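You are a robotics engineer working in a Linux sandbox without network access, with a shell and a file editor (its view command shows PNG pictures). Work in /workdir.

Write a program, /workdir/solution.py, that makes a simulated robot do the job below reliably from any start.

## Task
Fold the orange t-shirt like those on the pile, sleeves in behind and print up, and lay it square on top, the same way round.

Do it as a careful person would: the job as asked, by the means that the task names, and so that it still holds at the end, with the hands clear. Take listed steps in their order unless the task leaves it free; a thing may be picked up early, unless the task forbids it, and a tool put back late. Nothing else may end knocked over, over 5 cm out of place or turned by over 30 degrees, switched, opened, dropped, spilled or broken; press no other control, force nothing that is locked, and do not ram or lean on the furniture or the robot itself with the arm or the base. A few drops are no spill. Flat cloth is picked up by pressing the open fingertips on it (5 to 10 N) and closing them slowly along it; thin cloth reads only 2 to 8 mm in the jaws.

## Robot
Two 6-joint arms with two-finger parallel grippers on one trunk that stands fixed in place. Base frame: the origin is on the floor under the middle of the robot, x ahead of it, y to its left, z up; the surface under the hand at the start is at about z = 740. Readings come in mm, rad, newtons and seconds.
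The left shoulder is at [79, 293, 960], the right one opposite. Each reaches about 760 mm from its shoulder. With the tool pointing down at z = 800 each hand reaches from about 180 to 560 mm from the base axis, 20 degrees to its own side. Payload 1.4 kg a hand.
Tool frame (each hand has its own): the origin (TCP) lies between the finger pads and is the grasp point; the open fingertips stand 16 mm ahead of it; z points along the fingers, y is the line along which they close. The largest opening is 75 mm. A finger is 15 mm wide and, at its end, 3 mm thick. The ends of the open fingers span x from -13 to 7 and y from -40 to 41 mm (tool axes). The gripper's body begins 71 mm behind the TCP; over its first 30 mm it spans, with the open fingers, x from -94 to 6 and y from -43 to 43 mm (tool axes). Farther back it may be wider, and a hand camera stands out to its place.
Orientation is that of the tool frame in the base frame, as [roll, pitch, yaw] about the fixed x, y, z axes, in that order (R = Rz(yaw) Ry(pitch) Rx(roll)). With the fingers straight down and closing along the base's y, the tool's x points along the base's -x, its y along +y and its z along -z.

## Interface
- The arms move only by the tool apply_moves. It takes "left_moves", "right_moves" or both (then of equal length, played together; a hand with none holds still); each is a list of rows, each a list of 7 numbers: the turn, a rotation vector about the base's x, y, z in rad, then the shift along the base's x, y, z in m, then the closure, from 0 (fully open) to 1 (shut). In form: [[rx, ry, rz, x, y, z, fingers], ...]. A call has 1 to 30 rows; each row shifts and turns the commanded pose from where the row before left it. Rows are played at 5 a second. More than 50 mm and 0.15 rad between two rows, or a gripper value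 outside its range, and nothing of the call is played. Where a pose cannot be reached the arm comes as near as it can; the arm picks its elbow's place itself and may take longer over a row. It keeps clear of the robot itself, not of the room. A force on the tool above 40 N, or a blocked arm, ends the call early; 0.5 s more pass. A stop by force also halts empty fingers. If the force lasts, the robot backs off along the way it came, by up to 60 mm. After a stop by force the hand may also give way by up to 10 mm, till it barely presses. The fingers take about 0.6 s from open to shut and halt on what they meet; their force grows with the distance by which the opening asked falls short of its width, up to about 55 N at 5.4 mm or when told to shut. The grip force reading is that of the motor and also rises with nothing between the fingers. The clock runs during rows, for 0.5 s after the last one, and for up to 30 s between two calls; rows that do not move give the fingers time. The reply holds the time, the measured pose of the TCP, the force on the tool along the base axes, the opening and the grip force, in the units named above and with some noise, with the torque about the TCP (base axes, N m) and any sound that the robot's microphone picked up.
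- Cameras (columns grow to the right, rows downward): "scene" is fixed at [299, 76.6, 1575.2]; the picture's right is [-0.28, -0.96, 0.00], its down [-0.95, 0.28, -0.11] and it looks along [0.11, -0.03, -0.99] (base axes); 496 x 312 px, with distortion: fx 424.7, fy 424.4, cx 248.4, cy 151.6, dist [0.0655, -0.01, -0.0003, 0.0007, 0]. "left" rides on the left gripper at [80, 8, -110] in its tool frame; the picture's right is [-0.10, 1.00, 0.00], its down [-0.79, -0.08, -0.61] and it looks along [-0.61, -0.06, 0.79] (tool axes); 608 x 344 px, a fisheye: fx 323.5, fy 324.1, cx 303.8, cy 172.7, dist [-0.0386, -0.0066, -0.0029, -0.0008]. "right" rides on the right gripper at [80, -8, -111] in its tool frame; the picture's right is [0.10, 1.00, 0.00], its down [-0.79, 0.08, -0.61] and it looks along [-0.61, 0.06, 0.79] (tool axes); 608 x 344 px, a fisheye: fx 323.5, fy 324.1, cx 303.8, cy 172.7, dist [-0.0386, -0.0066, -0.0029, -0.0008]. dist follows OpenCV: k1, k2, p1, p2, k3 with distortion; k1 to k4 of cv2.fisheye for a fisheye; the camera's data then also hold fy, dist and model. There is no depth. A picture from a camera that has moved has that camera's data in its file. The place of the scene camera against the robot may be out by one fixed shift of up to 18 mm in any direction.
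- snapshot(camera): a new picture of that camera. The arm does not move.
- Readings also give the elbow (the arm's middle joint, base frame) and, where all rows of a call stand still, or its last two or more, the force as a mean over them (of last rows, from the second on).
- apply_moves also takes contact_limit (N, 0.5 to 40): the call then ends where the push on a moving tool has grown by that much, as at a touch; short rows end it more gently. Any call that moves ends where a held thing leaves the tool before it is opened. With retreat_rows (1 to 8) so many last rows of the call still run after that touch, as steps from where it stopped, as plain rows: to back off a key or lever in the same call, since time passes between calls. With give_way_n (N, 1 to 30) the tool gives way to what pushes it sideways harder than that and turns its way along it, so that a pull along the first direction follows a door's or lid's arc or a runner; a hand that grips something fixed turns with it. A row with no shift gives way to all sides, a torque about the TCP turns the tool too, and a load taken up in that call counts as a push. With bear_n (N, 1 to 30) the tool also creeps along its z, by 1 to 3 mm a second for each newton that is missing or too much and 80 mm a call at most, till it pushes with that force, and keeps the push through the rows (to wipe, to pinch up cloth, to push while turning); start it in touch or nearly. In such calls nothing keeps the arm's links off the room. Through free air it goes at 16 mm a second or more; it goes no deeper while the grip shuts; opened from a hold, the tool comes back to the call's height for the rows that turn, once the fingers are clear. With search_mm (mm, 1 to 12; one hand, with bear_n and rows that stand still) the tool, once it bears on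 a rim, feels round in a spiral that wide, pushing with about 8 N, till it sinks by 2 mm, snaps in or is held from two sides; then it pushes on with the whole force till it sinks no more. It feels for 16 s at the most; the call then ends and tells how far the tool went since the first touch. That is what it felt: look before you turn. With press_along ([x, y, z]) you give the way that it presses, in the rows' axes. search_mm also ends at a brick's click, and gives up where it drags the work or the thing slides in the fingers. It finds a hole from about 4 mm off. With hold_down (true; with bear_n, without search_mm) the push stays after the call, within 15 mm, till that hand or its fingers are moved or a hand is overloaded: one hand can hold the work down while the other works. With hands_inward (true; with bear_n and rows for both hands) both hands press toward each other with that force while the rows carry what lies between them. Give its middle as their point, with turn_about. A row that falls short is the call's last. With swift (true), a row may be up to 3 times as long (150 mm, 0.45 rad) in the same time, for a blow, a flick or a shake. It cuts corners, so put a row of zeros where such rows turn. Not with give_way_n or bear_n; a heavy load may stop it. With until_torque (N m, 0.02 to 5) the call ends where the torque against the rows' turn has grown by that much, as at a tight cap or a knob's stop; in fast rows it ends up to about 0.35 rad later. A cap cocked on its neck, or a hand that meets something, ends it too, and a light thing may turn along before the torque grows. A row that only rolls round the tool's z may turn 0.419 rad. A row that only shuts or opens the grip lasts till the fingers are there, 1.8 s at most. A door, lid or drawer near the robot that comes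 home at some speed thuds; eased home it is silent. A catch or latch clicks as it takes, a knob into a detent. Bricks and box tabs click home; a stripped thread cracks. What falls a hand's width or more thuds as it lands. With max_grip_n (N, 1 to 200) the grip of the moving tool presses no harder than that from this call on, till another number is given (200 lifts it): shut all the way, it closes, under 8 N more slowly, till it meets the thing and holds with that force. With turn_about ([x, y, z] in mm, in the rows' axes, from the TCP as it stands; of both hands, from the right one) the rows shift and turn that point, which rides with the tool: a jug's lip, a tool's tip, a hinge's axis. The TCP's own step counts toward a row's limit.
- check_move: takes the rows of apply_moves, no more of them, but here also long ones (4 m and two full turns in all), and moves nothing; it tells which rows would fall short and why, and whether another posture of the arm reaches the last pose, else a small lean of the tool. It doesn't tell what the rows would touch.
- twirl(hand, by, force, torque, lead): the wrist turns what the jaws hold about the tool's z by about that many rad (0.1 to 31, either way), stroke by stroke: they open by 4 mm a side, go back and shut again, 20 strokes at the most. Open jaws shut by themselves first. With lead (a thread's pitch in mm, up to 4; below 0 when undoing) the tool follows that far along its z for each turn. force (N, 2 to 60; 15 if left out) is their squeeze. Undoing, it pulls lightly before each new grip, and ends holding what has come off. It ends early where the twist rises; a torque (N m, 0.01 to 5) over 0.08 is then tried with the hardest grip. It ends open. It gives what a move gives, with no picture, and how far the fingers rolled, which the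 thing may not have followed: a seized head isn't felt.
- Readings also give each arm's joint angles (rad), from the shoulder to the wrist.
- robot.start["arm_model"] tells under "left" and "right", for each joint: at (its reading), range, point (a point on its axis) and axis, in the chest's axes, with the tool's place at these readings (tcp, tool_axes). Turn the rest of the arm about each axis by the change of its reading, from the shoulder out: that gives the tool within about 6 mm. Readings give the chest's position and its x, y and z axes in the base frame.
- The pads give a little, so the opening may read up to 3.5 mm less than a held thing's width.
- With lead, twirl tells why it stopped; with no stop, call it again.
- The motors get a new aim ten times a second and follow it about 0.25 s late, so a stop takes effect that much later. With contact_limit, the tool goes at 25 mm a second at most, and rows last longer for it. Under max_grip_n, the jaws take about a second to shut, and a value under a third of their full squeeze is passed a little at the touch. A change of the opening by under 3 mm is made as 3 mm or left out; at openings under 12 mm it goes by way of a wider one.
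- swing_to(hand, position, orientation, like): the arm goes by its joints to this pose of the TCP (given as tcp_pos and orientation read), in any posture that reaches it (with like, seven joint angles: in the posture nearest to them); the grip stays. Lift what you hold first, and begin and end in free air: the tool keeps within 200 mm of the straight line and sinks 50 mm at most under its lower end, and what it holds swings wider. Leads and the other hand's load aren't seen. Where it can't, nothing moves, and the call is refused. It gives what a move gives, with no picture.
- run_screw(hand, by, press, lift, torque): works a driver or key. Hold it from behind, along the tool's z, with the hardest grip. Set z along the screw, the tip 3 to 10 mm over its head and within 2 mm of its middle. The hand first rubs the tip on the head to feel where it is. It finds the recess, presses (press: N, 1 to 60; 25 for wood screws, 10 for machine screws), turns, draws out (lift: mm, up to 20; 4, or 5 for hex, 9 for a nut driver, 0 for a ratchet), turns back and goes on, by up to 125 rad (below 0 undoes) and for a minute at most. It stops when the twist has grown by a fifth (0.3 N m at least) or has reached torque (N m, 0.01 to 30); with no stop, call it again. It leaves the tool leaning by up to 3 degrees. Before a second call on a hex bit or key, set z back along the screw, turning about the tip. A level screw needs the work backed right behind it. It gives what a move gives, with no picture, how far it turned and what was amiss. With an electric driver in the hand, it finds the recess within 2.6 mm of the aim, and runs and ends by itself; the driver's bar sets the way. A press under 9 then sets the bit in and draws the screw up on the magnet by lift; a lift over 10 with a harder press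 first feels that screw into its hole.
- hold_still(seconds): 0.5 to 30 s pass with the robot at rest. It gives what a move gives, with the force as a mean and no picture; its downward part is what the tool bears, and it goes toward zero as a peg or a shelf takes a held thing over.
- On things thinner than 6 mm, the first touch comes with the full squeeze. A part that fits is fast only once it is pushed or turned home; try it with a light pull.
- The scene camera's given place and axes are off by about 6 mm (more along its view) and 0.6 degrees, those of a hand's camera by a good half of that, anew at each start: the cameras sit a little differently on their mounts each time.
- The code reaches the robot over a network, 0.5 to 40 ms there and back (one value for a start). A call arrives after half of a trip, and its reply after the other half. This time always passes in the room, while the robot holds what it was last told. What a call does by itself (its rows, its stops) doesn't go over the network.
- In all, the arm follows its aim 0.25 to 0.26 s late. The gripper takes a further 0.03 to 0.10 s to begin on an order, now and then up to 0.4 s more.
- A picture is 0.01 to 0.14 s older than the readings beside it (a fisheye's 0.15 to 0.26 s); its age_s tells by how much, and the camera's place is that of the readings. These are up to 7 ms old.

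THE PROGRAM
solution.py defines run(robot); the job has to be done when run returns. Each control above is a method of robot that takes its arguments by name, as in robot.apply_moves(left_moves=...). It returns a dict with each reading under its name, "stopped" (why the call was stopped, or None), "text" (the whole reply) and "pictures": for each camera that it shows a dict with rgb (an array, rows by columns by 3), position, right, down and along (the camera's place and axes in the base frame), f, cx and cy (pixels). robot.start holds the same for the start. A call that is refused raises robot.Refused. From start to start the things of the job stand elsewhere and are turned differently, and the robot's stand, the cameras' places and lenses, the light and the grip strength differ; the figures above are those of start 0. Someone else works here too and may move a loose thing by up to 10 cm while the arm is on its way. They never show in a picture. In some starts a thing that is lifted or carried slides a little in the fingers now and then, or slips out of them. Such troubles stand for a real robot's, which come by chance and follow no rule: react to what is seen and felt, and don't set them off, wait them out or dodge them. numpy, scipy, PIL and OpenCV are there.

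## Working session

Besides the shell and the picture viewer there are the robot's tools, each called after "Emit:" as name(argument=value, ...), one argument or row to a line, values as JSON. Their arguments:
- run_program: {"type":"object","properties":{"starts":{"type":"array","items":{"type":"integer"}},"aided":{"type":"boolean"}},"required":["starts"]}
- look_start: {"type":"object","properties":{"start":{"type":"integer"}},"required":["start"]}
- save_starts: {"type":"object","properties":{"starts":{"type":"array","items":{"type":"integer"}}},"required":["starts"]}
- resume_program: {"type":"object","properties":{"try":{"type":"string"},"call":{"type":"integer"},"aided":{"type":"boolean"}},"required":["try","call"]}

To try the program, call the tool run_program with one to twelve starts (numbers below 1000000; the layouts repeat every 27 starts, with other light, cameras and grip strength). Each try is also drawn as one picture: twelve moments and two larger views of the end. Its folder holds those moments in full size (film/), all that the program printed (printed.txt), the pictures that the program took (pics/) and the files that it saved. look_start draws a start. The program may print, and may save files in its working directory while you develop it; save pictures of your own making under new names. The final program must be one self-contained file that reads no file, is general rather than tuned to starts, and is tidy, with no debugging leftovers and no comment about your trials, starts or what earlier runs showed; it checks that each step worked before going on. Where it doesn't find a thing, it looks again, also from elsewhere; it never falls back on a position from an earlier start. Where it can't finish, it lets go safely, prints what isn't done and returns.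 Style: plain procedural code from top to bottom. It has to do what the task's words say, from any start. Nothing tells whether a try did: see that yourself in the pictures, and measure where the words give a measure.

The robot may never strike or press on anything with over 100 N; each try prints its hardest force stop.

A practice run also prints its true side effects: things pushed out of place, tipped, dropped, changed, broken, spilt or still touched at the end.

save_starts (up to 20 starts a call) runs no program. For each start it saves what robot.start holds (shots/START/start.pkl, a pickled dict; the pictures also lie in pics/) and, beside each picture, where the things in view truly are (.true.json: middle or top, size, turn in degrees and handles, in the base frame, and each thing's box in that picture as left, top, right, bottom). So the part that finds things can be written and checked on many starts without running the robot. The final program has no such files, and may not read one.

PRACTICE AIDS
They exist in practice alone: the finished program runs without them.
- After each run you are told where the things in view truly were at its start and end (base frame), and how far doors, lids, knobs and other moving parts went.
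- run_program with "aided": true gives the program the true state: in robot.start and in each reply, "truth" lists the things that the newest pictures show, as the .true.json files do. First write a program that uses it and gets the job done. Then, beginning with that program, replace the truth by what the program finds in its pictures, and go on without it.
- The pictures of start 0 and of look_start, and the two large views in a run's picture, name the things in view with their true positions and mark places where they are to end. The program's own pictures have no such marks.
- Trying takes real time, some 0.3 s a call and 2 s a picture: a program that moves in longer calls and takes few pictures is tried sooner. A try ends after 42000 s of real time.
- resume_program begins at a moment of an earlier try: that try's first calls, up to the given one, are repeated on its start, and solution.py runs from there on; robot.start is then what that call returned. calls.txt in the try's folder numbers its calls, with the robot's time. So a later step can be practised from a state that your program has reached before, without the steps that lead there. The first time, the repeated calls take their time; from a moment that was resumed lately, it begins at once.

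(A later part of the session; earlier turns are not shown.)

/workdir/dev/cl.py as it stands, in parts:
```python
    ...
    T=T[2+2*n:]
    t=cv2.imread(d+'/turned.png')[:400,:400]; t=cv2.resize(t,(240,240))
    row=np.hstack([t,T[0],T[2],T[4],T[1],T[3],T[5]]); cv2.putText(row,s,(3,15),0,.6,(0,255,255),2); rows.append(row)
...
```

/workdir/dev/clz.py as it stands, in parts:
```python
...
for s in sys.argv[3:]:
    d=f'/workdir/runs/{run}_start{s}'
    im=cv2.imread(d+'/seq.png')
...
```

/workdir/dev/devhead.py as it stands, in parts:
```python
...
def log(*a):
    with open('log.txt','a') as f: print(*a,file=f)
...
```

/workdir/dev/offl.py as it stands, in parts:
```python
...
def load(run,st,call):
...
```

View /workdir/tmp/m.png

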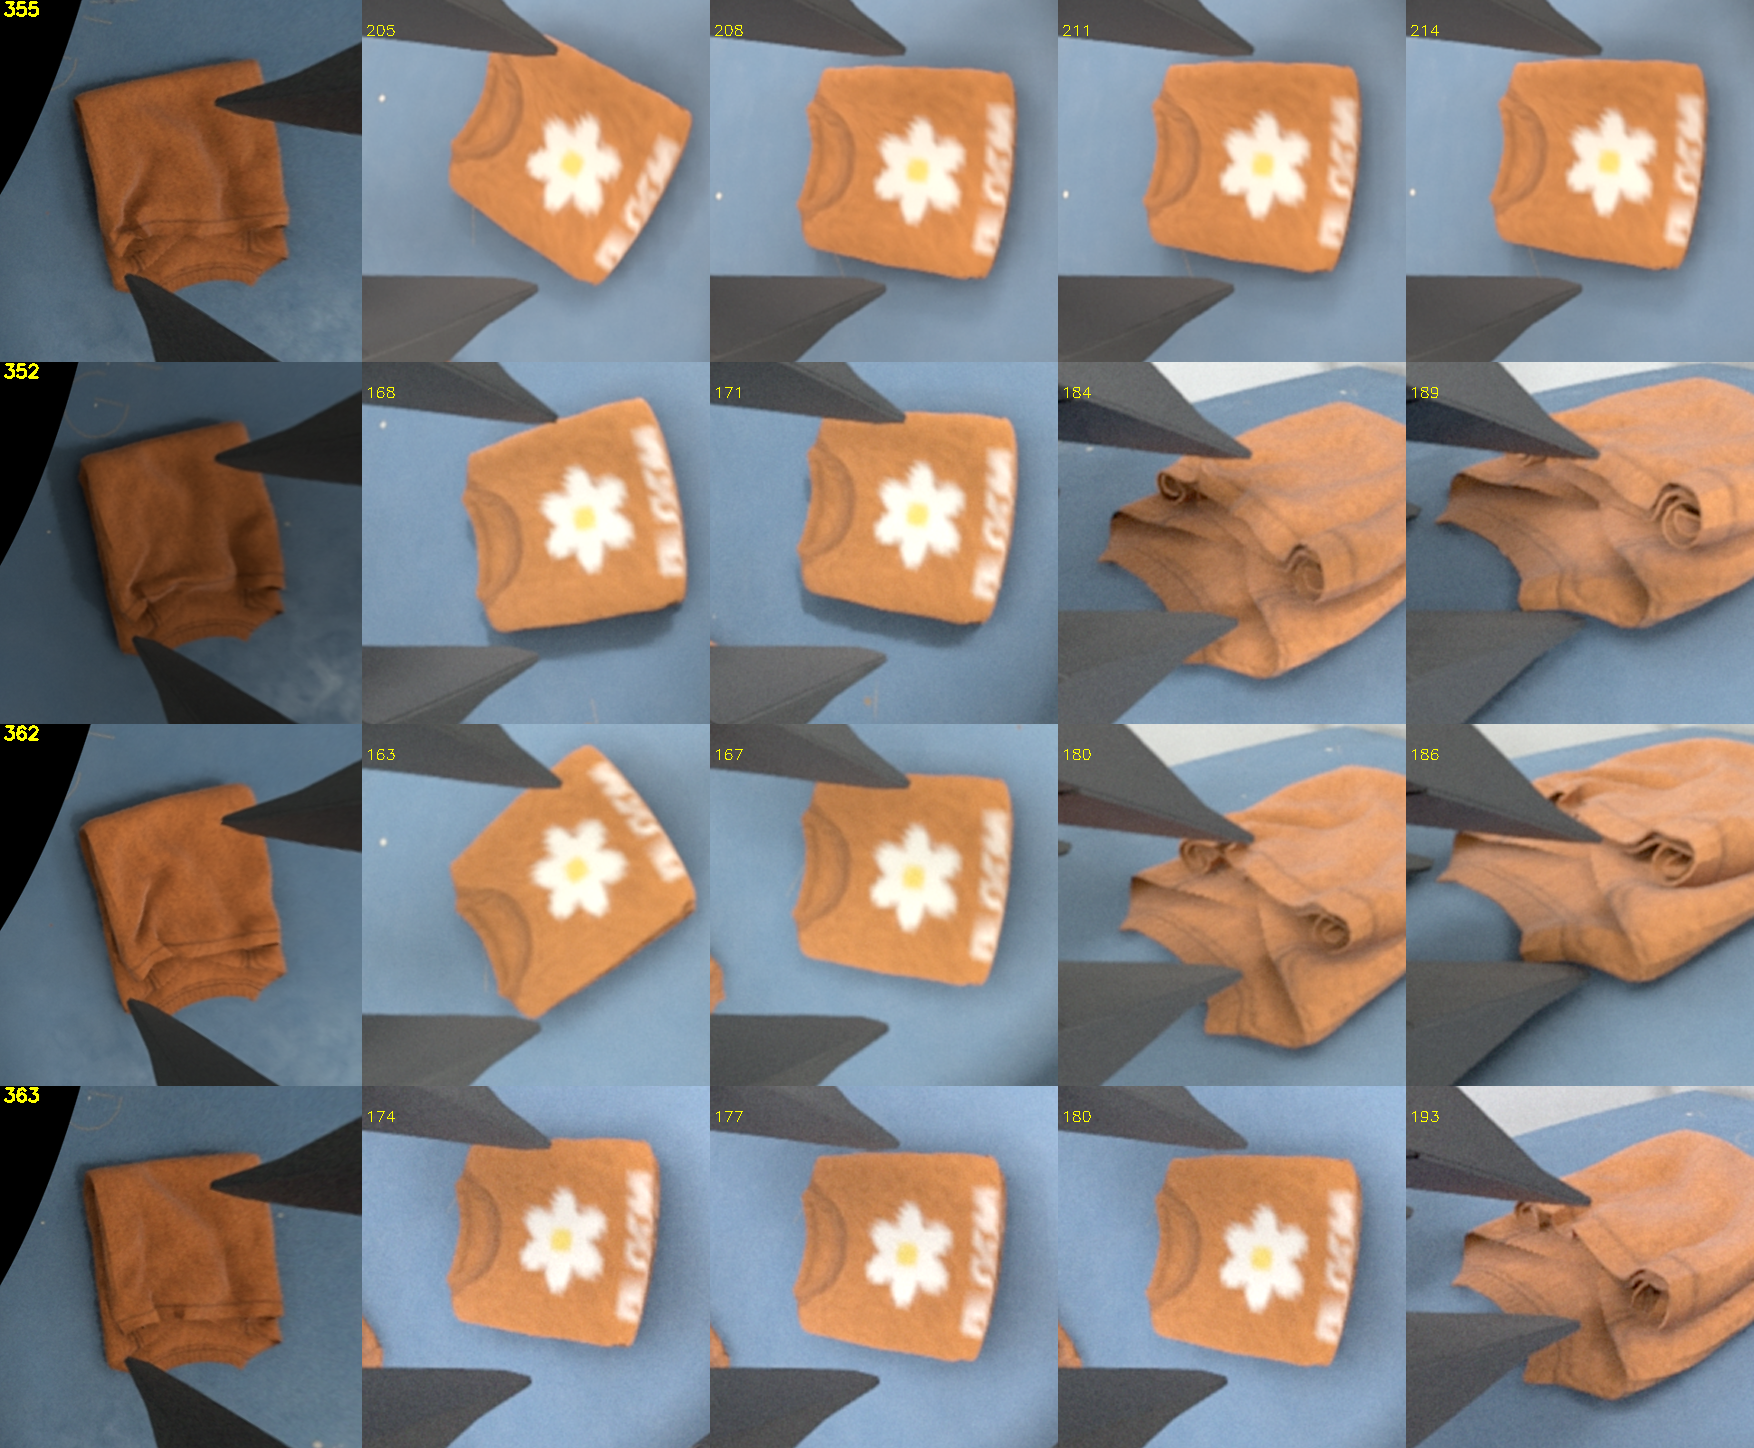

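```bash
cd /workdir/dev; cat > cl2.py <<'E'
import cv2,numpy as np,sys,re,glob,os,json
# hand pictures at the clasp: cl2.py run hand starts
run,hand=sys.argv[1:3]; rows=[]
for s in sys.argv[3:]:
    d=f'/workdir/runs/{run}_start{s}'
    F=sorted(glob.glob(d+f'/pics/*_{hand}.png'))
    J=[json.load(open(f[:-3]+'json')) for f in F]
    k=[i for i,j in enumerate(J) if abs(j['right'][2])>.7]
    F=F[k[0]+1:k[0]+5]
    O=[]
    for f in F:
        t=cv2.imread(f)[10:250,180:430]
        t=np.rot90(t,1 if hand=='left' else -1)
        t=np.clip(255*(t/np.percentile(t[...,2],85)*.8)**.7,0,255).astype(np.uint8)
        t=cv2.resize(t,None,fx=1.45,fy=1.45,interpolation=cv2.INTER_CUBIC); cv2.putText(t,os.path.basename(f)[:3],(3,35),0,.5,(0,255,255),1); O.append(t)
    t=cv2.imread(d+'/turned.png')[:400,:400]; t=cv2.resize(t,(O[0].shape[0],)*2,interpolation=cv2.INTER_CUBIC)
    row=np.hstack([t]+O); cv2.putText(row,s,(3,15),0,.6,(0,255,255),2); rows.append(row)
cv2.imwrite('/workdir/tmp/m.png',np.vstack(rows))
E
python3 cl2.py 041 right 355 352 362 363
```

```text
(no output)
```

View /workdir/tmp/m.png

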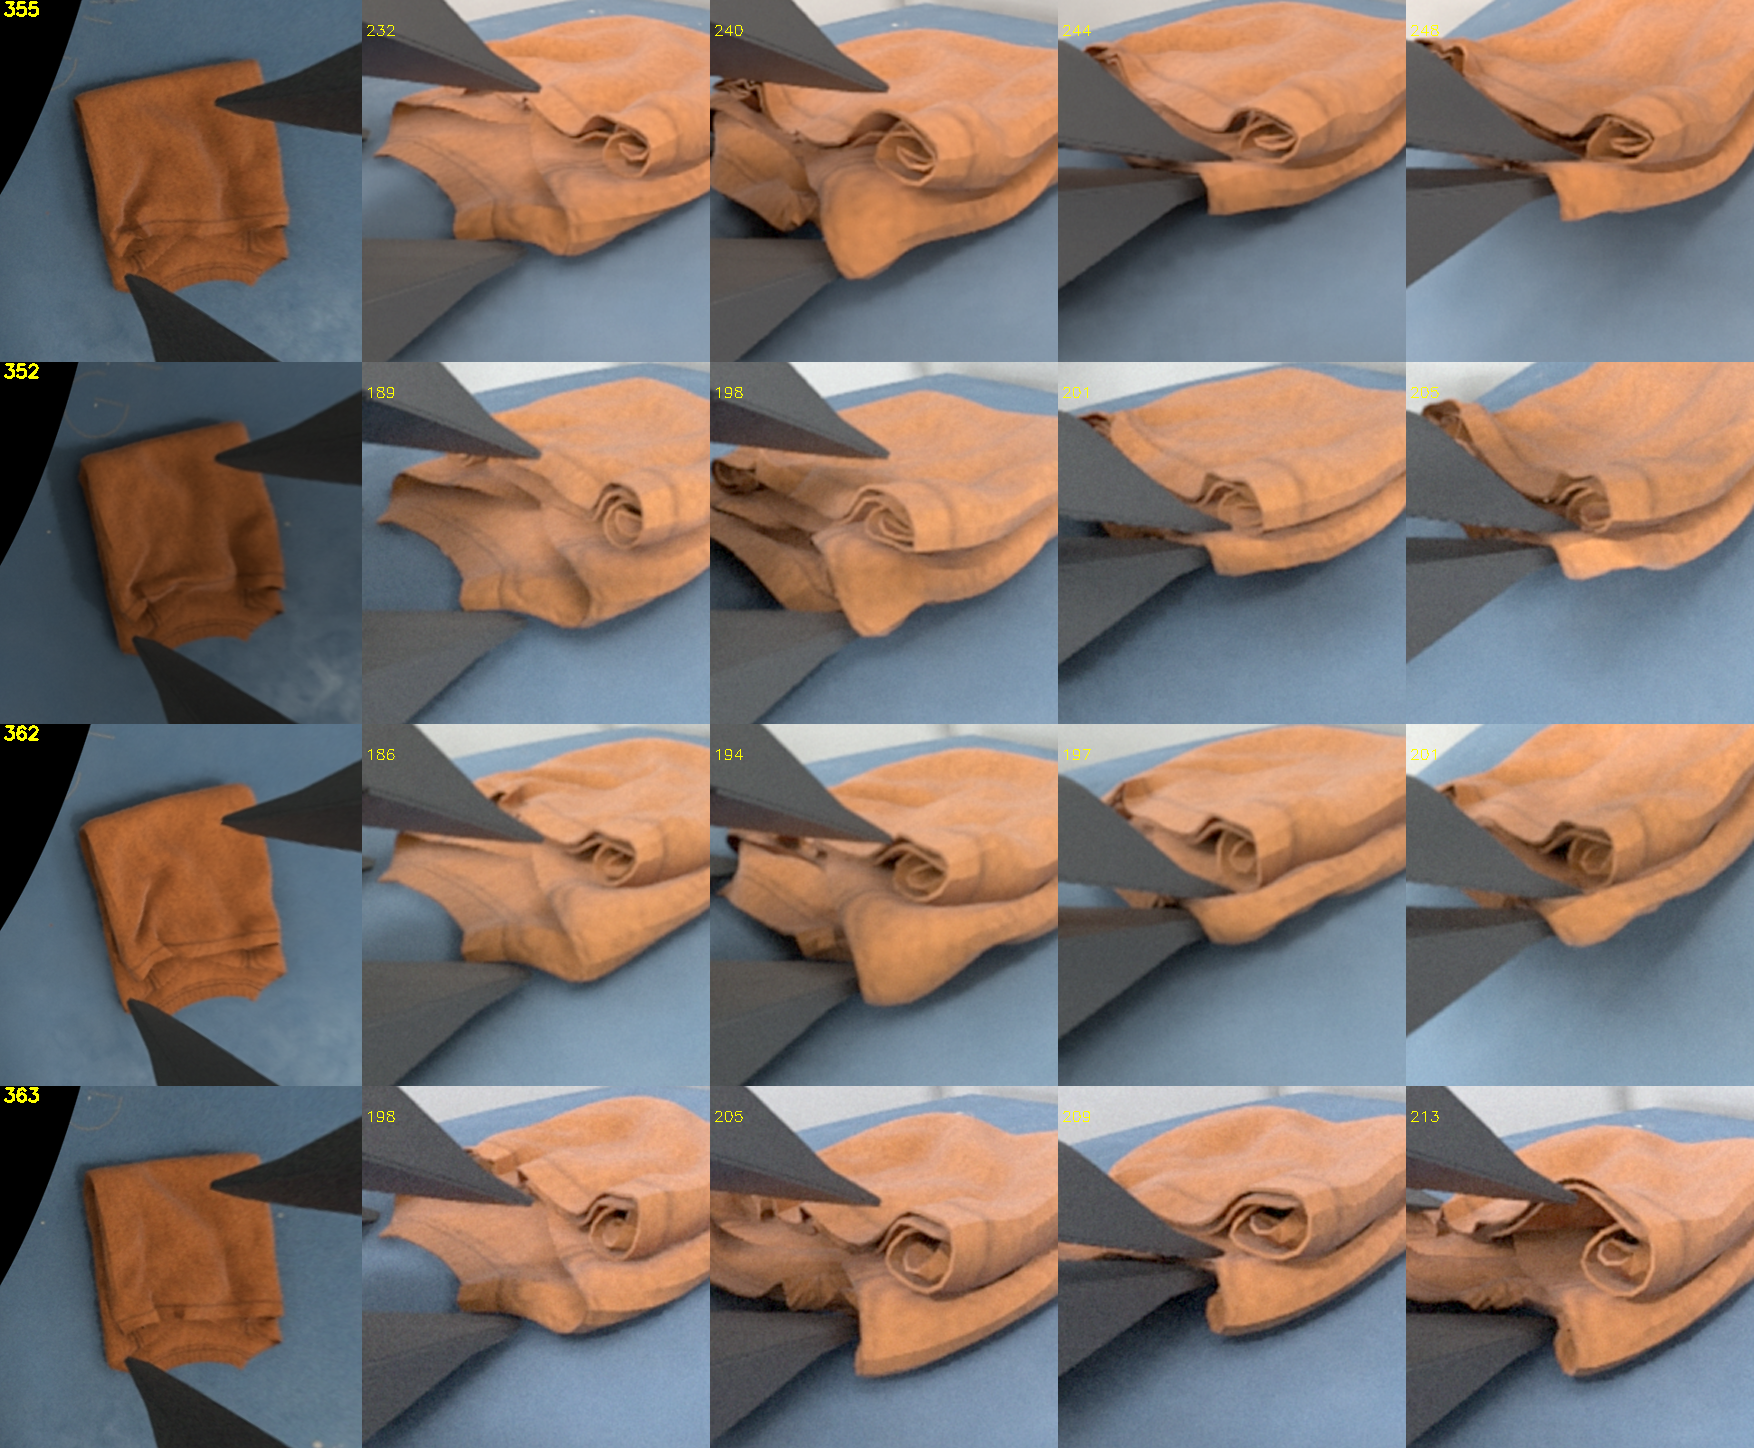

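```bash
cd /workdir/dev; cat > gap.py <<'E'
import sys,re,ast,glob,numpy as np
for D in sorted(sum((glob.glob(f'/workdir/runs/{r}_start*') for r in sys.argv[1:]),[])):
    X=open(D+'/log.txt').read()
    if 'STEP turning' not in X: continue
    lay=re.search(r'LAYOUT (\d+)',X)[1]
    X=X.split('STEP turning')[1]
    L=X.split('\n'); out=[]; T=None
    for i,l in enumerate(L):
        if l.startswith('{'): T=ast.literal_eval(l)
        if l.startswith('TURN'): out.append(l[5:].replace('. ',' ').replace('  ',' '))
        if l.startswith('KEEP') and l.split()[1] in('half','halfway','turned'):
            m=np.array(re.findall(r'-?\d+\.?\d*',L[i-1]),float)
            a=np.radians(m[2]); R=np.array([[np.cos(a),-np.sin(a)],[np.sin(a),np.cos(a)]]); w=lambda p:((np.array(p)[...,:2]-m[:2])@R)
            c=w(T['corners']); c=c[np.argsort(c[:,0])]; far=c[2:][np.argsort(c[2:,1])]; hem=w(T['own_corners'][:2])
            out.append(f"<{m[3]:.0f}x{m[4]:.0f} n{w(T['neck'])[0]:.0f} g{far[0,0]-hem[0,0]:.0f}/{far[1,0]-hem[1,0]:.0f}>")
    print(D[-12:],'L'+lay,' '.join(out))
E
python3 gap.py 040 041
```

```text
040_start324 L0 <209x191 n223 g18/39> [ 54 235  0.] -176 <222x186 n226 g22/34> [129 76  0.] -90 <224x195 n220 g23/30> [ -5 -14  0.] 2 <225x194 n219 g23/30>
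040_start325 L1 <209x204 n221 g30/34> [ 72 254  0.] -172 <220x184 n224 g30/32> [125 71  0.] -82 <222x187 n218 g30/31> [-2 -4 0.] 6 <227x187 n223 g30/31>
040_start327 L3 <212x195 n214 g24/30> [ 48 287  0.] -164 <213x189 n223 g24/29> [132 65  0.] -80 <222x193 n229 g24/28> [ -2 -14  0.] 0 <226x191 n228 g24/28>
040_start328 L4 <207x200 n217 g23/33> [ 84 181  0.] -170 <218x185 n222 g25/29> [128 71  0.] -94 <222x190 n220 g28/26> [ -3 -10  0.] -3 <222x189 n220 g29/26>
040_start330 L6 <210x196 n213 g20/34> [ 56 195  0.] -179 <220x189 n212 g20/29> [126 69  0.] -84 <222x193 n228 g20/27> [-9 -9 0.] 8 <222x193 n228 g20/27>
040_start331 L7 <217x191 n221 g31/33> [ 56 224  0.] -164 <228x183 n221 g32/34> [125 77  0.] -81 <224x186 n223 g35/32> [ -3 -15  0.] 0 <224x185 n222 g35/32>
040_start332 L8 <208x197 n218 g23/34> [ 74 214  0.] -162 <218x186 n226 g29/34> [127 75  0.] -81 <225x187 n222 g29/32> [ 4 -5 0.] 6 <226x188 n223 g29/32>
040_start333 L9 <204x206 n220 g14/23> [ 50 214  0.] 170 <212x204 n211 g11/23> [132 77  0.] 83 <216x203 n204 g10/21> [-4 17 0.] -3 <214x203 n203 g10/21>
040_start334 L10 <211x209 n220 g22/25> [ 45 229  0.] 168 <217x202 n219 g20/25> [133 84  0.] 82 <219x203 n214 g19/25> [ 0 23 0.] -4 <217x201 n212 g19/25>
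040_start335 L11 <206x192 n217 g9/27> [ 73 127  0.] -162 <214x186 n211 g13/25> [124 75  0.] -82 <220x187 n214 g18/25> [-0 -4 0.] -2 <219x186 n213 g18/25>
040_start336 L12 <208x193 n218 g27/37> [ 51 210  0.] -156 <221x187 n226 g32/35> [127 76  0.] -80 <226x183 n225 g32/34> [11 -8 0.] -4 <225x183 n224 g32/34>
040_start337 L13 <203x203 n220 g16/23> [ 93 340  0.] 176 <211x191 n211 g15/25> [125 80  0.] 89 <214x190 n204 g12/26> [ 0 22 0.] -1 <215x189 n203 g12/26>
041_start351 L0 <221x186 n231 g37/49> [ 61 242  0.] -176 <231x184 n234 g44/48> [130 72  0.] -86 <235x193 n232 g40/46> [ -1 -10  0.] 4 <233x191 n231 g40/46>
041_start352 L1 <215x195 n222 g46/45> [ 65 256  0.] -172 <226x182 n231 g45/47> [131 76  0.] -93 <230x184 n240 g47/48> [ -1 -17  0.] -5 <235x184 n239 g47/48>
041_start354 L3 <214x189 n220 g43/39> [ 59 285  0.] -163 <216x187 n229 g39/37> [137 62  0.] -75 <227x186 n230 g40/38> [10 -4 0.] 2 <226x184 n229 g40/37>
041_start355 L4 <222x211 n235 g37/57> [ 94 190  0.] -169 <234x196 n235 g38/51> [124 76  0.] -89 <238x197 n234 g37/50> [-4 -5 0.] -3 <237x195 n233 g38/49>
041_start357 L6 <220x189 n225 g54/51> [ 54 192  0.] 179 <216x185 n231 g52/51> [132 80  0.] 89 <229x186 n231 g49/51> [10 14 0.] -1 <229x186 n231 g49/51>
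041_start358 L7 <218x191 n229 g36/47> [ 59 223  0.] -162 <228x191 n228 g43/46> [124 72  0.] -79 <231x191 n228 g44/43> [ -0 -12  0.] -6 <231x190 n226 g44/43>
041_start359 L8 <216x196 n228 g39/51> [ 79 212  0.] -163 <226x184 n228 g40/51> [127 79  0.] -86 <233x189 n232 g40/52> [ 11 -15  0.] -11 <234x189 n230 g41/51>
041_start360 L9 <209x204 n228 g35/20> [ 48 224  0.] 173 <220x198 n216 g31/20> [136 84  0.] 82 <219x199 n207 g30/20> [-7 15 0.] -4 <218x198 n207 g30/20>
041_start361 L10 <212x188 n221 g33/35> [ 52 220  0.] 171 <214x187 n215 g28/35> [129 82  0.] 89 <223x186 n218 g28/35> [-6 22 0.] -1 <222x185 n215 g28/35>
041_start362 L11 <217x185 n225 g44/58> [ 60 110  0.] -164 <223x180 n224 g45/58> [120 71  0.] -80 <228x179 n227 g47/54> [ 4 -7 0.] -6 <227x178 n226 g47/54>
041_start363 L12 <217x193 n232 g40/48> [ 55 205  0.] -157 <231x185 n231 g43/47> [129 73  0.] -79 <232x188 n223 g43/46> [ 2 -9 0.] 1 <230x187 n222 g43/46>
041_start364 L13 <215x201 n228 g36/39> [ 98 340  0.] 176 <218x187 n218 g30/40> [130 80  0.] 85 <226x187 n215 g26/40> [ 2 17 0.] 0 <224x186 n213 g26/40>
```

```bash
cd /workdir/dev; diff old40/main.py main.py; diff old40/grasp.py grasp.py; grep -h "^hem" /workdir/runs/04[01]_start*/log.txt | cut -c1-200
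```

```text
5c5
< DEPTH, LEAN, ASIDE, INSIDE, CLOSE, HELD, DROP, ALL_LAYERS, RISE, TOUCH, BIAS = 42, 60, 15, 27, 14, 174, 28, 3.5, .3, 6, 6
---
> DEPTH, LEAN, ASIDE, INSIDE, CLOSE, HELD, DROP, ALL_LAYERS, RISE, TOUCH, BIAS, JAWS = 54, 60, 15, 27, 14, 176, 28, 3.5, .3, 6, 14, 38
38c38
<     extra = 20 * state.get('laid', 0)
---
>     extra, yaw = (20, state['pile'][2]) if state.get('laid') else (0, None)
41c41
<         pile, fits = find_print(look_at(hand, station, 0), station + UP * extra, 240), []
---
>         pile, fits = find_print(look_at(hand, station, 0), station + UP * extra, 240, yaw), []
45c45
<             pile = find_print(view, middle)
---
>             pile = find_print(view, middle, yaw=yaw)
231c231
< def laying_ways(frame, pinches, level):
---
> def laying_ways(frame, pinches, level, lead):
239c239
<         upright, hanging = tool(inward, 26, inward), place(frame, -42, across, level + along + 44)
---
>         upright, hanging = tool(inward, 26, inward), place(frame, lead, across, level + along + 44)
244c244
<                        ((-42, along + 16), (along / 2 - 12, along / 2 + 25), (along - 35, DROP + 6),
---
>                        ((lead, along + 16), (along / 2 - 12, along / 2 + 25), (along - 35, DROP + 6),
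260c260
<     corners, tips = clasp(grasps, away, views[-1])
---
>     corners, tips = clasp(grasps, away, views[-1], JAWS)
263c263
<     trial = np.r_[(sum(tips.values()) / 2 - (HELD + 70) * heading(away))[:2], away]
---
>     trial = np.r_[(sum(tips.values()) / 2 - (HELD + 78) * heading(away))[:2], away]
268c268
<         ways = laying_ways(trial, pinches, TABLE)
---
>         ways = laying_ways(trial, pinches, TABLE, -42)
279,280c279,282
<             nominal = np.array(pinches[hand])
<             pinches[hand] = nominal + np.clip(within(seen, pose(hand)[0]) + [BIAS, 0] - nominal, -30, 30)
---
>             (tip, axes), nominal = pose(hand), np.array(pinches[hand])
>             wrap = BIAS + 20 * axes[:, 2] @ heading(away)       # cloth taken up by the bend round the fingertips
>             pinches[hand] = nominal + np.clip(within(seen, tip) + [wrap, 0] - nominal, -30, 30)
>             log('wrap', round(wrap))  #DEV
283c285
<         ways = laying_ways(pile, pinches, PILE_TOP)
---
>         ways = laying_ways(pile, pinches, PILE_TOP, 3)
310,314c312,316
<     top = find_print(view, middle)
<     log('CHECK print', None if top is None else (within(pile, place(top, FLOWER, 0)) - [FLOWER, 0], wrapped(top[2] - pile[2])))  #DEV
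<     if top is None or abs(wrapped(top[2] - pile[2])) > 30:
<         raise Trouble('its print does not show the right way round')
<     if abs(within(pile, place(top, FLOWER, 0)) - [FLOWER, 0]).max() > TOLERANCE:
---
>     top = find_print(view, middle, yaw=pile[2])
>     log('CHECK print', None if top is None else within(pile, top))  #DEV
>     if top is None:
>         raise Trouble('its print does not show')
>     if abs(within(pile, top)).max() > TOLERANCE:
25,27c25,28
<     for edge in edges * 2:
<         log('   offset', hand, edge_offset([view], point, edge, levels))  #DEV
<         point = point + heading(edge) * (edge_offset([view], point, edge, levels) or 0)
---
>     for gate in 35, 15:
>         for edge in edges:
>             log('   offset', hand, edge_offset([view], point, edge, levels, gate=gate))  #DEV
>             point = point + heading(edge) * (edge_offset([view], point, edge, levels, gate=gate) or 0)
100c101
< def clasp(grasps, away, scene, opening=38.):
---
> def clasp(grasps, away, scene, opening):
135c136
<         goals = {hand: pose(hand)[0] + 14 * heading(away - 50 * SIDE[hand]) for hand in thin}
---
>         goals = {hand: pose(hand)[0] + 14 * heading(away - 15 * SIDE[hand]) for hand in thin}
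210c211
<     for face, tilt, height in (180, 6, 8), (0, 40, 12):
---
>     for face, tilt in (180, 6), (0, 40):
214c215
<             tip, axes = place(frame, along, side * (WIDTH / 2 + 7), TABLE + height), tool(toward + face, tilt, toward)
---
>             tip, axes = place(frame, along, side * (WIDTH / 2 + 7), TABLE + 10), tool(toward + face, tilt, toward)
225c226,227
<     goal, level = way[0][0][2], pose(hand)[0][2]
---
>     touch_down([hand], 3)
>     goal = level = pose(hand)[0][2] + 5
hem -3.4415935529736457 13.57233984208159 66.5176427194505 9.374623175902673 -69.20709408301028 pull 74.02716797768412
hem -1.7206499603305172 12.89836975219394 71.10140167425692 12.724767849483491 -75.85763400624825 pull 5.10559571427265
hem -7.551506192345959 8.418368334392104 80.17816095238746 5.161917995338391 -70.34386618312453 pull 20.62435446650116
hem -5.095290710486021 4.545986029450313 75.34242557501607 9.440048295616897 -70.97542694271459 pull 0
hem -7.048697836179497 8.010327882774078 71.32658896492902 8.467481148416779 -72.1985221464085 pull 18.77727653999819
hem -5.610549080326807 8.830392620856486 69.91875994398676 9.892583022877584 -59.33009806049164 pull 69.85432841521748
hem -2.2539804522432494 8.945720735491852 65.84544478639144 10.461606023547251 -66.0152323833745 pull 0
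hem -4.822747987276395 2.0825523788865703 75.49482179411079 8.4622472904035 -70.83513790491973 pull 10.139525841792917
hem -7.077350085365887 3.3880695385718287 75.0312861758417 7.9293567917493455 -67.73760372733831 pull 50.80209691686048
hem -6.695459073659489 5.916259067447315 67.13625410256363 -0.48292131303998365 -64.92618948211857 pull 0
hem -4.476462592603786 10.29061608054868 66.74833788638455 5.017868942142491 -53.78365922330498 pull 36.964945236888305
hem -6.225027952556188 -0.8171395380899114 69.73625126604523 3.630833842667146 -70.2720358026242 pull 0
hem -2.5816622418612267 13.291964879631943 68.43652469537888 11.035139233521884 -64.91502142592729 pull 74.73913634416448
hem -1.467216460982958 12.622078114032007 71.0765502208994 13.844805743634604 -58.034598524768214 pull 9.377031137362394
hem -6.161636164555322 8.917102528580772 73.57169546894123 6.882525359516297 -69.42877963091473 pull 18.689844730802157
hem -3.3855868895748116 8.29068942268583 75.60414099734304 10.03141354463881 -81.57727813980637 pull 0
hem -4.337792213321323 9.236565410049531 61.454989086474384 12.18492395271065 -69.4532648336864 pull 19.43256256463171
hem -5.382790479102811 9.503452662519962 72.41588811105396 9.37807625156349 -63.46847719376358 pull 66.32384208400826
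hem -5.756491801090231 4.851349674052693 73.83958866494086 6.651844027562713 -65.1225844848326 pull 0
hem -5.797929449844546 0.6396783492429056 78.03675249330934 11.602155211427993 -65.27473083253905 pull 14.36060593569666
hem -5.245751513484491 4.295283201113321 68.1251686686445 9.357049711134488 -55.20113118527319 pull 51.75350222089806
hem -4.29345372965882 8.93105927971756 62.49049919152005 3.9692345038779373 -57.15512491824675 pull 1.0116949469101344
hem -7.5351425650875985 5.088659527878015 67.04360283544105 4.407238333405327 -63.3820862450837 pull 31.683895495180405
hem -5.424692928024701 -4.023758540187692 62.531954150333846 8.241790932141308 -67.03178174372825 pull 0
```

```bash
cd /workdir/runs; for s in 359 364; do grep -n -B6 -A6 '!!.*\(stop\|force\)' 041_start$s/log.txt | cut -c1-230 | head -40; echo; done
```

```text
184-   creep left 0 0 [-4.9, -0.6, 9.2]
185-   creep right 0 0 [-5.3, -5.2, 5.5]
186- c186 creep t=237/2238 |l [453 287 762] e=[-7 -1  0] re=1 tilt=56 op=49.6 |r [513 172 769] e=[-3  3  0] re=0 tilt=63 op=49.0
187-   creep left 7 7 [-12.3, -2.3, 12.0]
188-   creep right 13 1 [-5.2, -5.1, 5.0]
189- c187 creep t=238/2265 |l [463 287 765] e=[-4 -2  3] re=0 tilt=56 op=49.9 |r [522 179 770] e=[-4  2  2] re=1 tilt=63 op=49.0
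190:   !! stopped in row 3 (left hand): the force on the tool passed its limit at 40 N (the readings are from after the stop); the commanded pose is now the measured one
191-   creep left 17 0 [0.3, -0.4, -1.3]
192-   creep right 24 0 [2.6, 2.4, -0.1]
193- c188 creep t=239/2292 |l [471 289 761] e=[-6 -1 -3] re=0 tilt=56 op=49.9 |r [533 184 770] e=[-3  1 -1] re=0 tilt=64 op=49.0
194-   creep left 24 6 [-6.0, -0.3, 9.2]
195-   creep right 35 2 [-5.3, -4.1, 4.1]
196- c189 creep t=240/2324 |l [480 290 762] e=[-5 -1  0] re=0 tilt=56 op=49.9 |r [545 191 769] e=[-1  3  0] re=1 tilt=64 op=49.0

171-   creep left 8 6 [-12.2, 1.4, 10.6]
172-   creep right 11 3 [-7.3, -7.2, 7.1]
173- c167 creep t=217/2367 |l [502 283 766] e=[-3  0  0] re=0 tilt=62 op=50.7 |r [526 170 774] e=[0 1 0] re=0 tilt=63 op=51.3
174-   creep left 19 9 [-11.2, 1.8, 4.4]
175-   creep right 26 2 [-7.3, -7.2, 8.8]
176- c168 creep t=218/2406 |l [514 282 769] e=[-2 -1  2] re=0 tilt=62 op=51.0 |r [539 173 776] e=[-1  0  2] re=0 tilt=63 op=51.3
177:   !! stopped in row 3 (left hand): the force on the tool passed its limit at 40 N (the readings are from after the stop); the commanded pose is now the measured one
178-   creep left 31 0 [-0.2, 0.6, -0.8]
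179-   creep right 39 0 [2.9, 1.4, 0.1]
180- c169 creep t=219/2440 |l [528 282 766] e=[-1  0 -3] re=1 tilt=62 op=51.0 |r [552 174 775] e=[-1 -2 -1] re=1 tilt=63 op=51.3
181-   creep left 45 1 [-4.8, 1.4, 6.6]
182-   creep right 52 1 [-5.3, -7.3, 3.2]
183- c170 creep t=220/2471 |l [539 283 766] e=[-3  0  0] re=0 tilt=63 op=51.0 |r [566 180 775] e=[1 1 0] re=1 tilt=64 op=51.3
```

```bash
cd /workdir/dev; cat hem2.py; python3 hem2.py 040 041; sed -n '/STEP folding the shirt in half/,/KEEP half/p' /workdir/runs/041_start360/log.txt | cut -c1-420
```

```text
import sys,re,ast,glob,numpy as np
np.set_printoptions(precision=0,suppress=True,linewidth=200)
rows=[]
for D in sorted(sum((glob.glob(f'/workdir/runs/{r}_start*') for r in sys.argv[1:]),[])):
    X=open(D+'/log.txt').read()
    if 'STEP turning' not in X or X.count('STEP folding the shirt in half')>1: continue
    H=X.split('STEP folding the shirt in half')[1].split('STEP turning')[0]
    m=np.array(re.findall(r'-?\d+\.?\d*',re.search('MEASURE.*',H)[0]),float)
    h=np.array(re.findall(r'-?\d+\.?\d*',re.search('hem .*',H)[0]),float)
    a=np.radians(m[2]); R=np.array([[np.cos(a),-np.sin(a)],[np.sin(a),np.cos(a)]]); w=lambda p:((np.array(p)[...,:2]-m[:2])@R)
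    pre=X.split('STEP folding the shirt in half')[0]; T0=[ast.literal_eval(l) for l in pre.split('\n') if l.startswith('{')][-1]
    T=[ast.literal_eval(l) for l in X.split('STEP turning')[1].split('\n') if l.startswith('{')][0]
    held={k:int(v) for k,v in re.findall(r'held (\w+) (-?\d+)',H)}
    o0=w(T0['own_corners'][:2]); o1=w(T['own_corners'][:2]); out=w(T['corners']); out=out[np.argsort(out[:,0])]
    near=out[:2][np.argsort(out[:2,1])]; far=out[2:][np.argsort(out[2:,1])]
    print(D[-12:],re.search('LAYOUT (\d+)',X)[1].rjust(2),m[:3],'hem0 R,L',o0[:,0],'tips R,L',h[[3,1]],'held',held['right'],held['left'],'pull',round(h[5]),'| hem1',o1[:,0],'L-R',round(o1[1,0]-o1[0,0]),'near',near[:,0],'far',far[:,0],'short',far[:,0]-o1[:,0])
    rows.append([o1[1,0]-o1[0,0],(far[:,0]-o1[:,0])@[-1,1],m[2],m[1],(h[1]-o0[1,0])-(h[3]-o0[0,0]),held['left']-held['right'],h[1]-h[3],o0[1,0]-o0[0,0]])
rows=np.array(rows); np.set_printoptions(precision=2); print('hemL-R, shortL-R, yaw, y, truegripL-R, heldL-R, tipsL-R, hem0L-R'); print(np.corrcoef(rows.T)[:2]); print(rows.mean(0),rows.std(0))
040_start324  0 [304. -32.   8.] hem0 R,L [ 7. 16.] tips R,L [ 9. 14.] held 27 27 pull 74 | hem1 [334. 327.] L-R -7 near [157. 157.] far [350. 366.] short [16. 39.]
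040_start325  1 [228. -14.   1.] hem0 R,L [5. 4.] tips R,L [13. 13.] held 25 27 pull 5 | hem1 [388. 382.] L-R -6 near [209. 206.] far [418. 415.] short [30. 33.]
040_start327  3 [258. -18.  -6.] hem0 R,L [-8.  1.] tips R,L [5. 8.] held 26 26 pull 21 | hem1 [376. 371.] L-R -5 near [195. 193.] far [399. 402.] short [23. 30.]
040_start328  4 [216.  70.  -1.] hem0 R,L [-0.  4.] tips R,L [9. 5.] held 27 24 pull 0 | hem1 [384. 380.] L-R -4 near [210. 202.] far [408. 413.] short [24. 32.]
040_start330  6 [256.   3.   8.] hem0 R,L [-2. -3.] tips R,L [8. 8.] held 28 26 pull 19 | hem1 [374. 364.] L-R -10 near [192. 192.] far [394. 398.] short [20. 34.]
040_start331  7 [301.  35.  -6.] hem0 R,L [ 3. 10.] tips R,L [10.  9.] held 29 26 pull 70 | hem1 [324. 326.] L-R 3 near [149. 151.] far [354. 360.] short [30. 34.]
040_start332  8 [223.  78.  -9.] hem0 R,L [ 4. 10.] tips R,L [10.  9.] held 29 27 pull 0 | hem1 [395. 386.] L-R -9 near [215. 210.] far [418. 421.] short [23. 34.]
040_start333  9 [266. -69.  18.] hem0 R,L [ 8. 11.] tips R,L [8. 2.] held 24 28 pull 10 | hem1 [397. 391.] L-R -7 near [225. 207.] far [411. 413.] short [14. 22.]
040_start334 10 [302. -64.  16.] hem0 R,L [3. 6.] tips R,L [8. 3.] held 25 30 pull 51 | hem1 [352. 347.] L-R -5 near [170. 160.] far [376. 369.] short [24. 22.]
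040_start335 11 [227. 160.  -9.] hem0 R,L [ 6. 12.] tips R,L [-0.  6.] held 29 25 pull 0 | hem1 [403. 391.] L-R -12 near [216. 214.] far [411. 418.] short [ 9. 27.]
040_start336 12 [276.  84. -11.] hem0 R,L [ 3. 11.] tips R,L [ 5. 10.] held 31 25 pull 37 | hem1 [358. 357.] L-R -1 near [175. 190.] far [383. 396.] short [25. 39.]
040_start337 13 [ 215. -184.   14.] hem0 R,L [6. 9.] tips R,L [ 4. -1.] held 26 30 pull 0 | hem1 [401. 403.] L-R 2 near [219. 216.] far [416. 427.] short [16. 24.]
041_start351  0 [302. -23.   5.] hem0 R,L [8. 6.] tips R,L [11. 13.] held 26 25 pull 75 | hem1 [312. 306.] L-R -6 near [142. 140.] far [349. 355.] short [37. 49.]
041_start352  1 [235. -25.   2.] hem0 R,L [1. 8.] tips R,L [14. 13.] held 28 26 pull 9 | hem1 [367. 371.] L-R 4 near [196. 201.] far [412. 416.] short [45. 46.]
041_start354  3 [255. -14.  -7.] hem0 R,L [-2.  1.] tips R,L [7. 9.] held 28 26 pull 19 | hem1 [356. 361.] L-R 5 near [186. 186.] far [398. 401.] short [42. 39.]
041_start355  4 [209.  66.  -2.] hem0 R,L [ 2. 10.] tips R,L [10.  8.] held 26 26 pull 0 | hem1 [381. 364.] L-R -17 near [201. 197.] far [418. 421.] short [37. 57.]
041_start357  6 [252.  15.   7.] hem0 R,L [12. -1.] tips R,L [12.  9.] held 28 26 pull 19 | hem1 [359. 355.] L-R -5 near [199. 181.] far [415. 404.] short [55. 50.]
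041_start358  7 [299.  45.  -6.] hem0 R,L [ 6. 15.] tips R,L [ 9. 10.] held 29 26 pull 66 | hem1 [317. 318.] L-R 2 near [152. 151.] far [352. 366.] short [35. 48.]
041_start359  8 [220.  70.  -8.] hem0 R,L [ 4. 16.] tips R,L [7. 5.] held 30 22 pull 0 | hem1 [382. 373.] L-R -9 near [209. 206.] far [421. 424.] short [39. 51.]
041_start360  9 [268. -62.  15.] hem0 R,L [17.  5.] tips R,L [12.  1.] held 27 27 pull 14 | hem1 [378. 389.] L-R 11 near [206. 203.] far [414. 408.] short [35. 19.]
041_start361 10 [301. -60.  17.] hem0 R,L [10.  6.] tips R,L [9. 4.] held 27 28 pull 52 | hem1 [335. 335.] L-R 1 near [164. 157.] far [368. 370.] short [33. 34.]
041_start362 11 [238. 166.  -6.] hem0 R,L [ 6. 11.] tips R,L [4. 9.] held 28 26 pull 1 | hem1 [374. 364.] L-R -9 near [206. 207.] far [417. 423.] short [43. 58.]
041_start363 12 [273.  86. -10.] hem0 R,L [ 6. 14.] tips R,L [4. 5.] held 29 25 pull 32 | hem1 [351. 357.] L-R 5 near [176. 193.] far [390. 405.] short [38. 49.]
041_start364 13 [ 213. -182.   14.] hem0 R,L [ 6. 12.] tips R,L [ 8. -4.] held 27 31 pull 0 | hem1 [380. 382.] L-R 2 near [201. 210.] far [415. 421.] short [35. 39.]
hemL-R, shortL-R, yaw, y, truegripL-R, heldL-R, tipsL-R, hem0L-R
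[[ 1.   -0.68  0.16 -0.42 -0.03  0.07 -0.37 -0.25]
 [-0.68  1.   -0.41  0.44 -0.24 -0.28  0.59  0.68]]
[-3.2   7.57  1.84  5.4  -4.68 -1.   -1.25  3.44] [ 6.51  8.76  9.73 85.89  5.88  3.15  4.63  6.12]
STEP folding the shirt in half
 c70 look_at t=83/762 |l [420 123 948] e=[-1  3  2] re=1 tilt=6 op=74.9
 c73 park t=88/773 |l [281 439 929] e=[ 1 -1 -1] re=2 tilt=0 op=74.9
MEASURE [268.2 -62.1  14.8] 424 194
KEEP sides call 74
 c75 scoop t=91/781 |l [243  33 828] e=[-2  4  0] re=1 tilt=24 op=45.4 |r [ 291 -150  829] e=[-3 -4  1] re=1 tilt=25 op=44.5
 c76 scoop t=91/783 |l [252  25 797] e=[ 7 -4  4] re=1 tilt=25 op=45.4 |r [ 301 -145  795] e=[7 1 2] re=1 tilt=24 op=44.5
 c77 scoop t=92/785 |l [245  29 777] e=[ 0  0 -1] re=0 tilt=25 op=45.4 |r [ 293 -145  777] e=[-1  0 -1] re=0 tilt=25 op=44.5
   offset left 5.937310943303171
   offset left 5.958804331827958
   offset left 0.030567943526697464
   offset left 0.0014159864402851774
   offset right 2.8201664743356822
   offset right -1.5030607933976103
   offset right 0.08377623155350344
   offset right 0.0015376375382316204
 c81 scoop t=93/800 |l [237  33 751] e=[-1  0 -1] re=0 tilt=25 op=45.4 |r [ 292 -145  752] e=[0 0 0] re=0 tilt=25 op=44.5
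 c82 touch_down t=95/846 |l [237  31 746] e=[ 0 -2 -5] re=1 tilt=25 op=45.4 |r [ 291 -143  742] e=[ -1   2 -11] re=1 tilt=25 op=44.5
 c83 touch_down t=96/898 |l [237  31 746] e=[0 0 0] re=1 tilt=26 op=45.4 |r [ 290 -140  740] e=[-1  2 -2] re=1 tilt=26 op=44.5
 c84 scoop t=98/952 |l [249  14 747] e=[-4 -4  1] re=2 tilt=28 op=3.2 |r [ 296 -122  741] e=[-5  0  2] re=2 tilt=28 op=3.5
   held left 27 3.2
   held right 27 3.5
 c85 scoop t=98/984 |l [246  20 754] e=[ -3   7 -19] re=2 tilt=26 op=3.2 |r [ 295 -126  750] e=[ -1  -4 -17] re=2 tilt=27 op=3.5
hem -5.797929449844546 0.6396783492429056 78.03675249330934 11.602155211427993 -65.27473083253905 pull 14.36060593569666
 c86 fold_half t=99/1015 |l [240   7 765] e=[ 5 -3  4] re=1 tilt=26 op=3.2 |r [ 286 -124  757] e=[4 2 1] re=1 tilt=26 op=3.5
 c87 lay_down t=102/1140 |l [520  78 816] e=[-5 -2  5] re=1 tilt=22 op=3.2 |r [560 -58 809] e=[-5 -1  4] re=2 tilt=25 op=3.5
 c88 lay_down t=103/1182 |l [571  92 782] e=[-2  0  1] re=0 tilt=23 op=3.2 |r [613 -46 775] e=[ 1  0 -1] re=1 tilt=32 op=3.2
{'name': 'orange t-shirt', 'centre': [559.0, 15.0, 753.0], 'corners': [[439.0, 85.0, 756.0], [490.0, -97.0, 749.0], [693.0, -51.0, 750.0], [637.0, 140.0, 745.0]], 'top_z': 794.0, 'own_corners': [[618.0, -50.0, 778.0], [578.0, 83.0, 773.0], [607.0, -5.0, 757.0], [581.0, 52.0, 754.0]], 'lies_open': 0.3, 'neck': [677.0, 46.0, 742.0]}
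TOP {'name': 'folded orange t-shirt', 'centre': [433.0, -415.0, 771.0], 'size': [189.0, 229.0, 21.0], 'yaw': -73.0, 'tilt': 0, 'foot_top_z': [761.0, 782.0]}
 c91 lay_down t=105/1246 |l [613 105 779] e=[ 3  3 -3] re=2 tilt=29 op=28.2 |r [652 -36 779] e=[ 3 -1  3] re=0 tilt=41 op=27.5
 c92 lay_down t=107/1275 |l [609 102 848] e=[ 4  1 -8] re=0 tilt=31 op=28.2 |r [644 -38 835] e=[  0  -1 -16] re=0 tilt=41 op=27.5
 c93 park t=110/1286 |l [283 440 934] e=[3 0 4] re=1 tilt=1 op=74.9 |r [ 285 -441  939] e=[ 5 -1  9] re=1 tilt=1 op=74.6
STEP turning the shirt round
 c94 look_at t=113/1293 |l [493 158 940] e=[-5  3  4] re=1 tilt=13 op=74.9
 c97 park t=118/1302 |l [284 439 926] e=[ 4 -1 -4] re=1 tilt=0 op=74.9
{'name': 'orange t-shirt', 'centre': [561.0, 16.0, 752.0], 'corners': [[439.0, 85.0, 755.0], [490.0, -97.0, 749.0], [693.0, -51.0, 749.0], [637.0, 140.0, 746.0]], 'top_z': 780.0, 'own_corners': [[655.0, -46.0, 766.0], [629.0, 97.0, 754.0], [607.0, -6.0, 757.0], [580.0, 52.0, 754.0]], 'lies_open': 0.31, 'neck': [677.0, 46.0, 742.0]}
MEASURE [457.3 -15.2  16.1] 209 204
KEEP half call 98/workdir/dev/hem2.py:16: SyntaxWarning: invalid escape sequence '\d'
  print(D[-12:],re.search('LAYOUT (\d+)',X)[1].rjust(2),m[:3],'hem0 R,L',o0[:,0],'tips R,L',h[[3,1]],'held',held['right'],held['left'],'pull',round(h[5]),'| hem1',o1[:,0],'L-R',round(o1[1,0]-o1[0,0]),'near',near[:,0],'far',far[:,0],'short',far[:,0]-o1[:,0])
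```

```bash
cd /workdir/runs; grep -H "^HEM_FOLD\|^DEPTH" 0{37,38,39,40,41}_start*/solution.py | awk -F'[_:]' '!s[$1 $3]++' | cut -c1-220; diff 040_start324/solution.py 041_start351/solution.py | head -40
```

```text
037_start243/solution.py:HEM_FOLD = 374.                     # how far along the shirt its hem is carried
037_start243/solution.py:DEPTH, LEAN, ASIDE, CLOSE, BACK, DROP, SPREAD_OUT, ALL_LAYERS, RISE = 26, 59, 12, 14, -1, 28, 2, 3.5, .2
038_start270/solution.py:HEM_FOLD = 374.                     # how far along the shirt its hem is carried
038_start270/solution.py:DEPTH, LEAN, ASIDE, CLOSE, HELD, DROP, ALL_LAYERS, RISE, TOUCH = 26, 60, 12, 14, 174, 28, 3.5, .3, 4
039_start297/solution.py:HEM_FOLD = 363.                     # how far along the shirt its hem is carried
039_start297/solution.py:DEPTH, LEAN, ASIDE, CLOSE, HELD, DROP, ALL_LAYERS, RISE, TOUCH, MID = 42, 60, 12, 14, 174, 28, 3.5, .3, 6, 38
040_start324/solution.py:HEM_FOLD = 363.                     # how far along the shirt its hem is carried
040_start324/solution.py:DEPTH, LEAN, ASIDE, INSIDE, CLOSE, HELD, DROP, ALL_LAYERS, RISE, TOUCH, BIAS = 42, 60, 15, 27, 14, 174, 28, 3.5, .3, 6, 6
041_start351/solution.py:HEM_FOLD = 354.                     # how far along the shirt its hem is carried
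041_start351/solution.py:DEPTH, LEAN, ASIDE, INSIDE, CLOSE, HELD, DROP, ALL_LAYERS, RISE, TOUCH, BIAS, JAWS = 54, 60, 15, 27, 14, 176, 28, 3.5, .3, 6, 14, 38
45c45
< HEM_FOLD = 363.                     # how far along the shirt its hem is carried
---
> HEM_FOLD = 354.                     # how far along the shirt its hem is carried
294c294
<     steps = np.arange(-4, 5.1, .5)
---
>     steps = np.arange(-4, 9.1, .5)
298c298,300
<     clean = (on_cloth[:, :3].min(1) > .5) & (on_table[:, -3:].min(1) > .5)
---
>     beside, past_shadow = on_table[:, 16:19].min(1) > .5, on_table[:, -3:].min(1) > .5
>     clean = (on_cloth[:, :3].min(1) > .5) & (on_cloth[:, 16:19].max(1) < .5) & (beside | past_shadow)
>     redness = redness[:, :19]
368c370
< def edge_offset(views, point, outward, levels, window=30):
---
> def edge_offset(views, point, outward, levels, window=30, gate=35):
375c377,378
<     return np.median(points[:, 0] + points[:, 1] * np.median(normals[:, 1] / normals[:, 0]))
---
>     offset = np.median(points[:, 0] + points[:, 1] * np.median(normals[:, 1] / normals[:, 0]))
>     return offset if abs(offset) < gate else None
469,470c472,473
< def find_print(view, near, reach=150):
<     """The frame of the folded shirt that lies print up near a point, from its flower and lettering; or None."""
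---
> def find_print(view, near, reach=150, yaw=None):
>     """The frame of the folded shirt that lies print up near a point, or None. Its lettering tells an unknown yaw."""
483,485c486,489
<     letters = corner + cell * np.argwhere(light & ndimage.binary_dilation(cloth, iterations=3)) - flower
<     letters = letters[abs(np.linalg.norm(letters, axis=1) - 82) < 24]
<     yaw = bearing(-letters.mean(0)) if len(letters) > 30 else 0.
---
>     if yaw is None:
>         letters = corner + cell * np.argwhere(light & ndimage.binary_dilation(cloth, iterations=3)) - flower
>         letters = letters[abs(np.linalg.norm(letters, axis=1) - 82) < 24]
>         yaw = bearing(-letters.mean(0)) if len(letters) > 30 else 0.
540,542c544,547
<     for edge in edges * 2:
```

```bash
cd /workdir/dev; python3 cl2.py 040 right 328 332 325 334; cp ../tmp/m.png ../tmp/m2.png; python3 cl2.py 040 left 328 331 327 334
```

```text
(no output)
```

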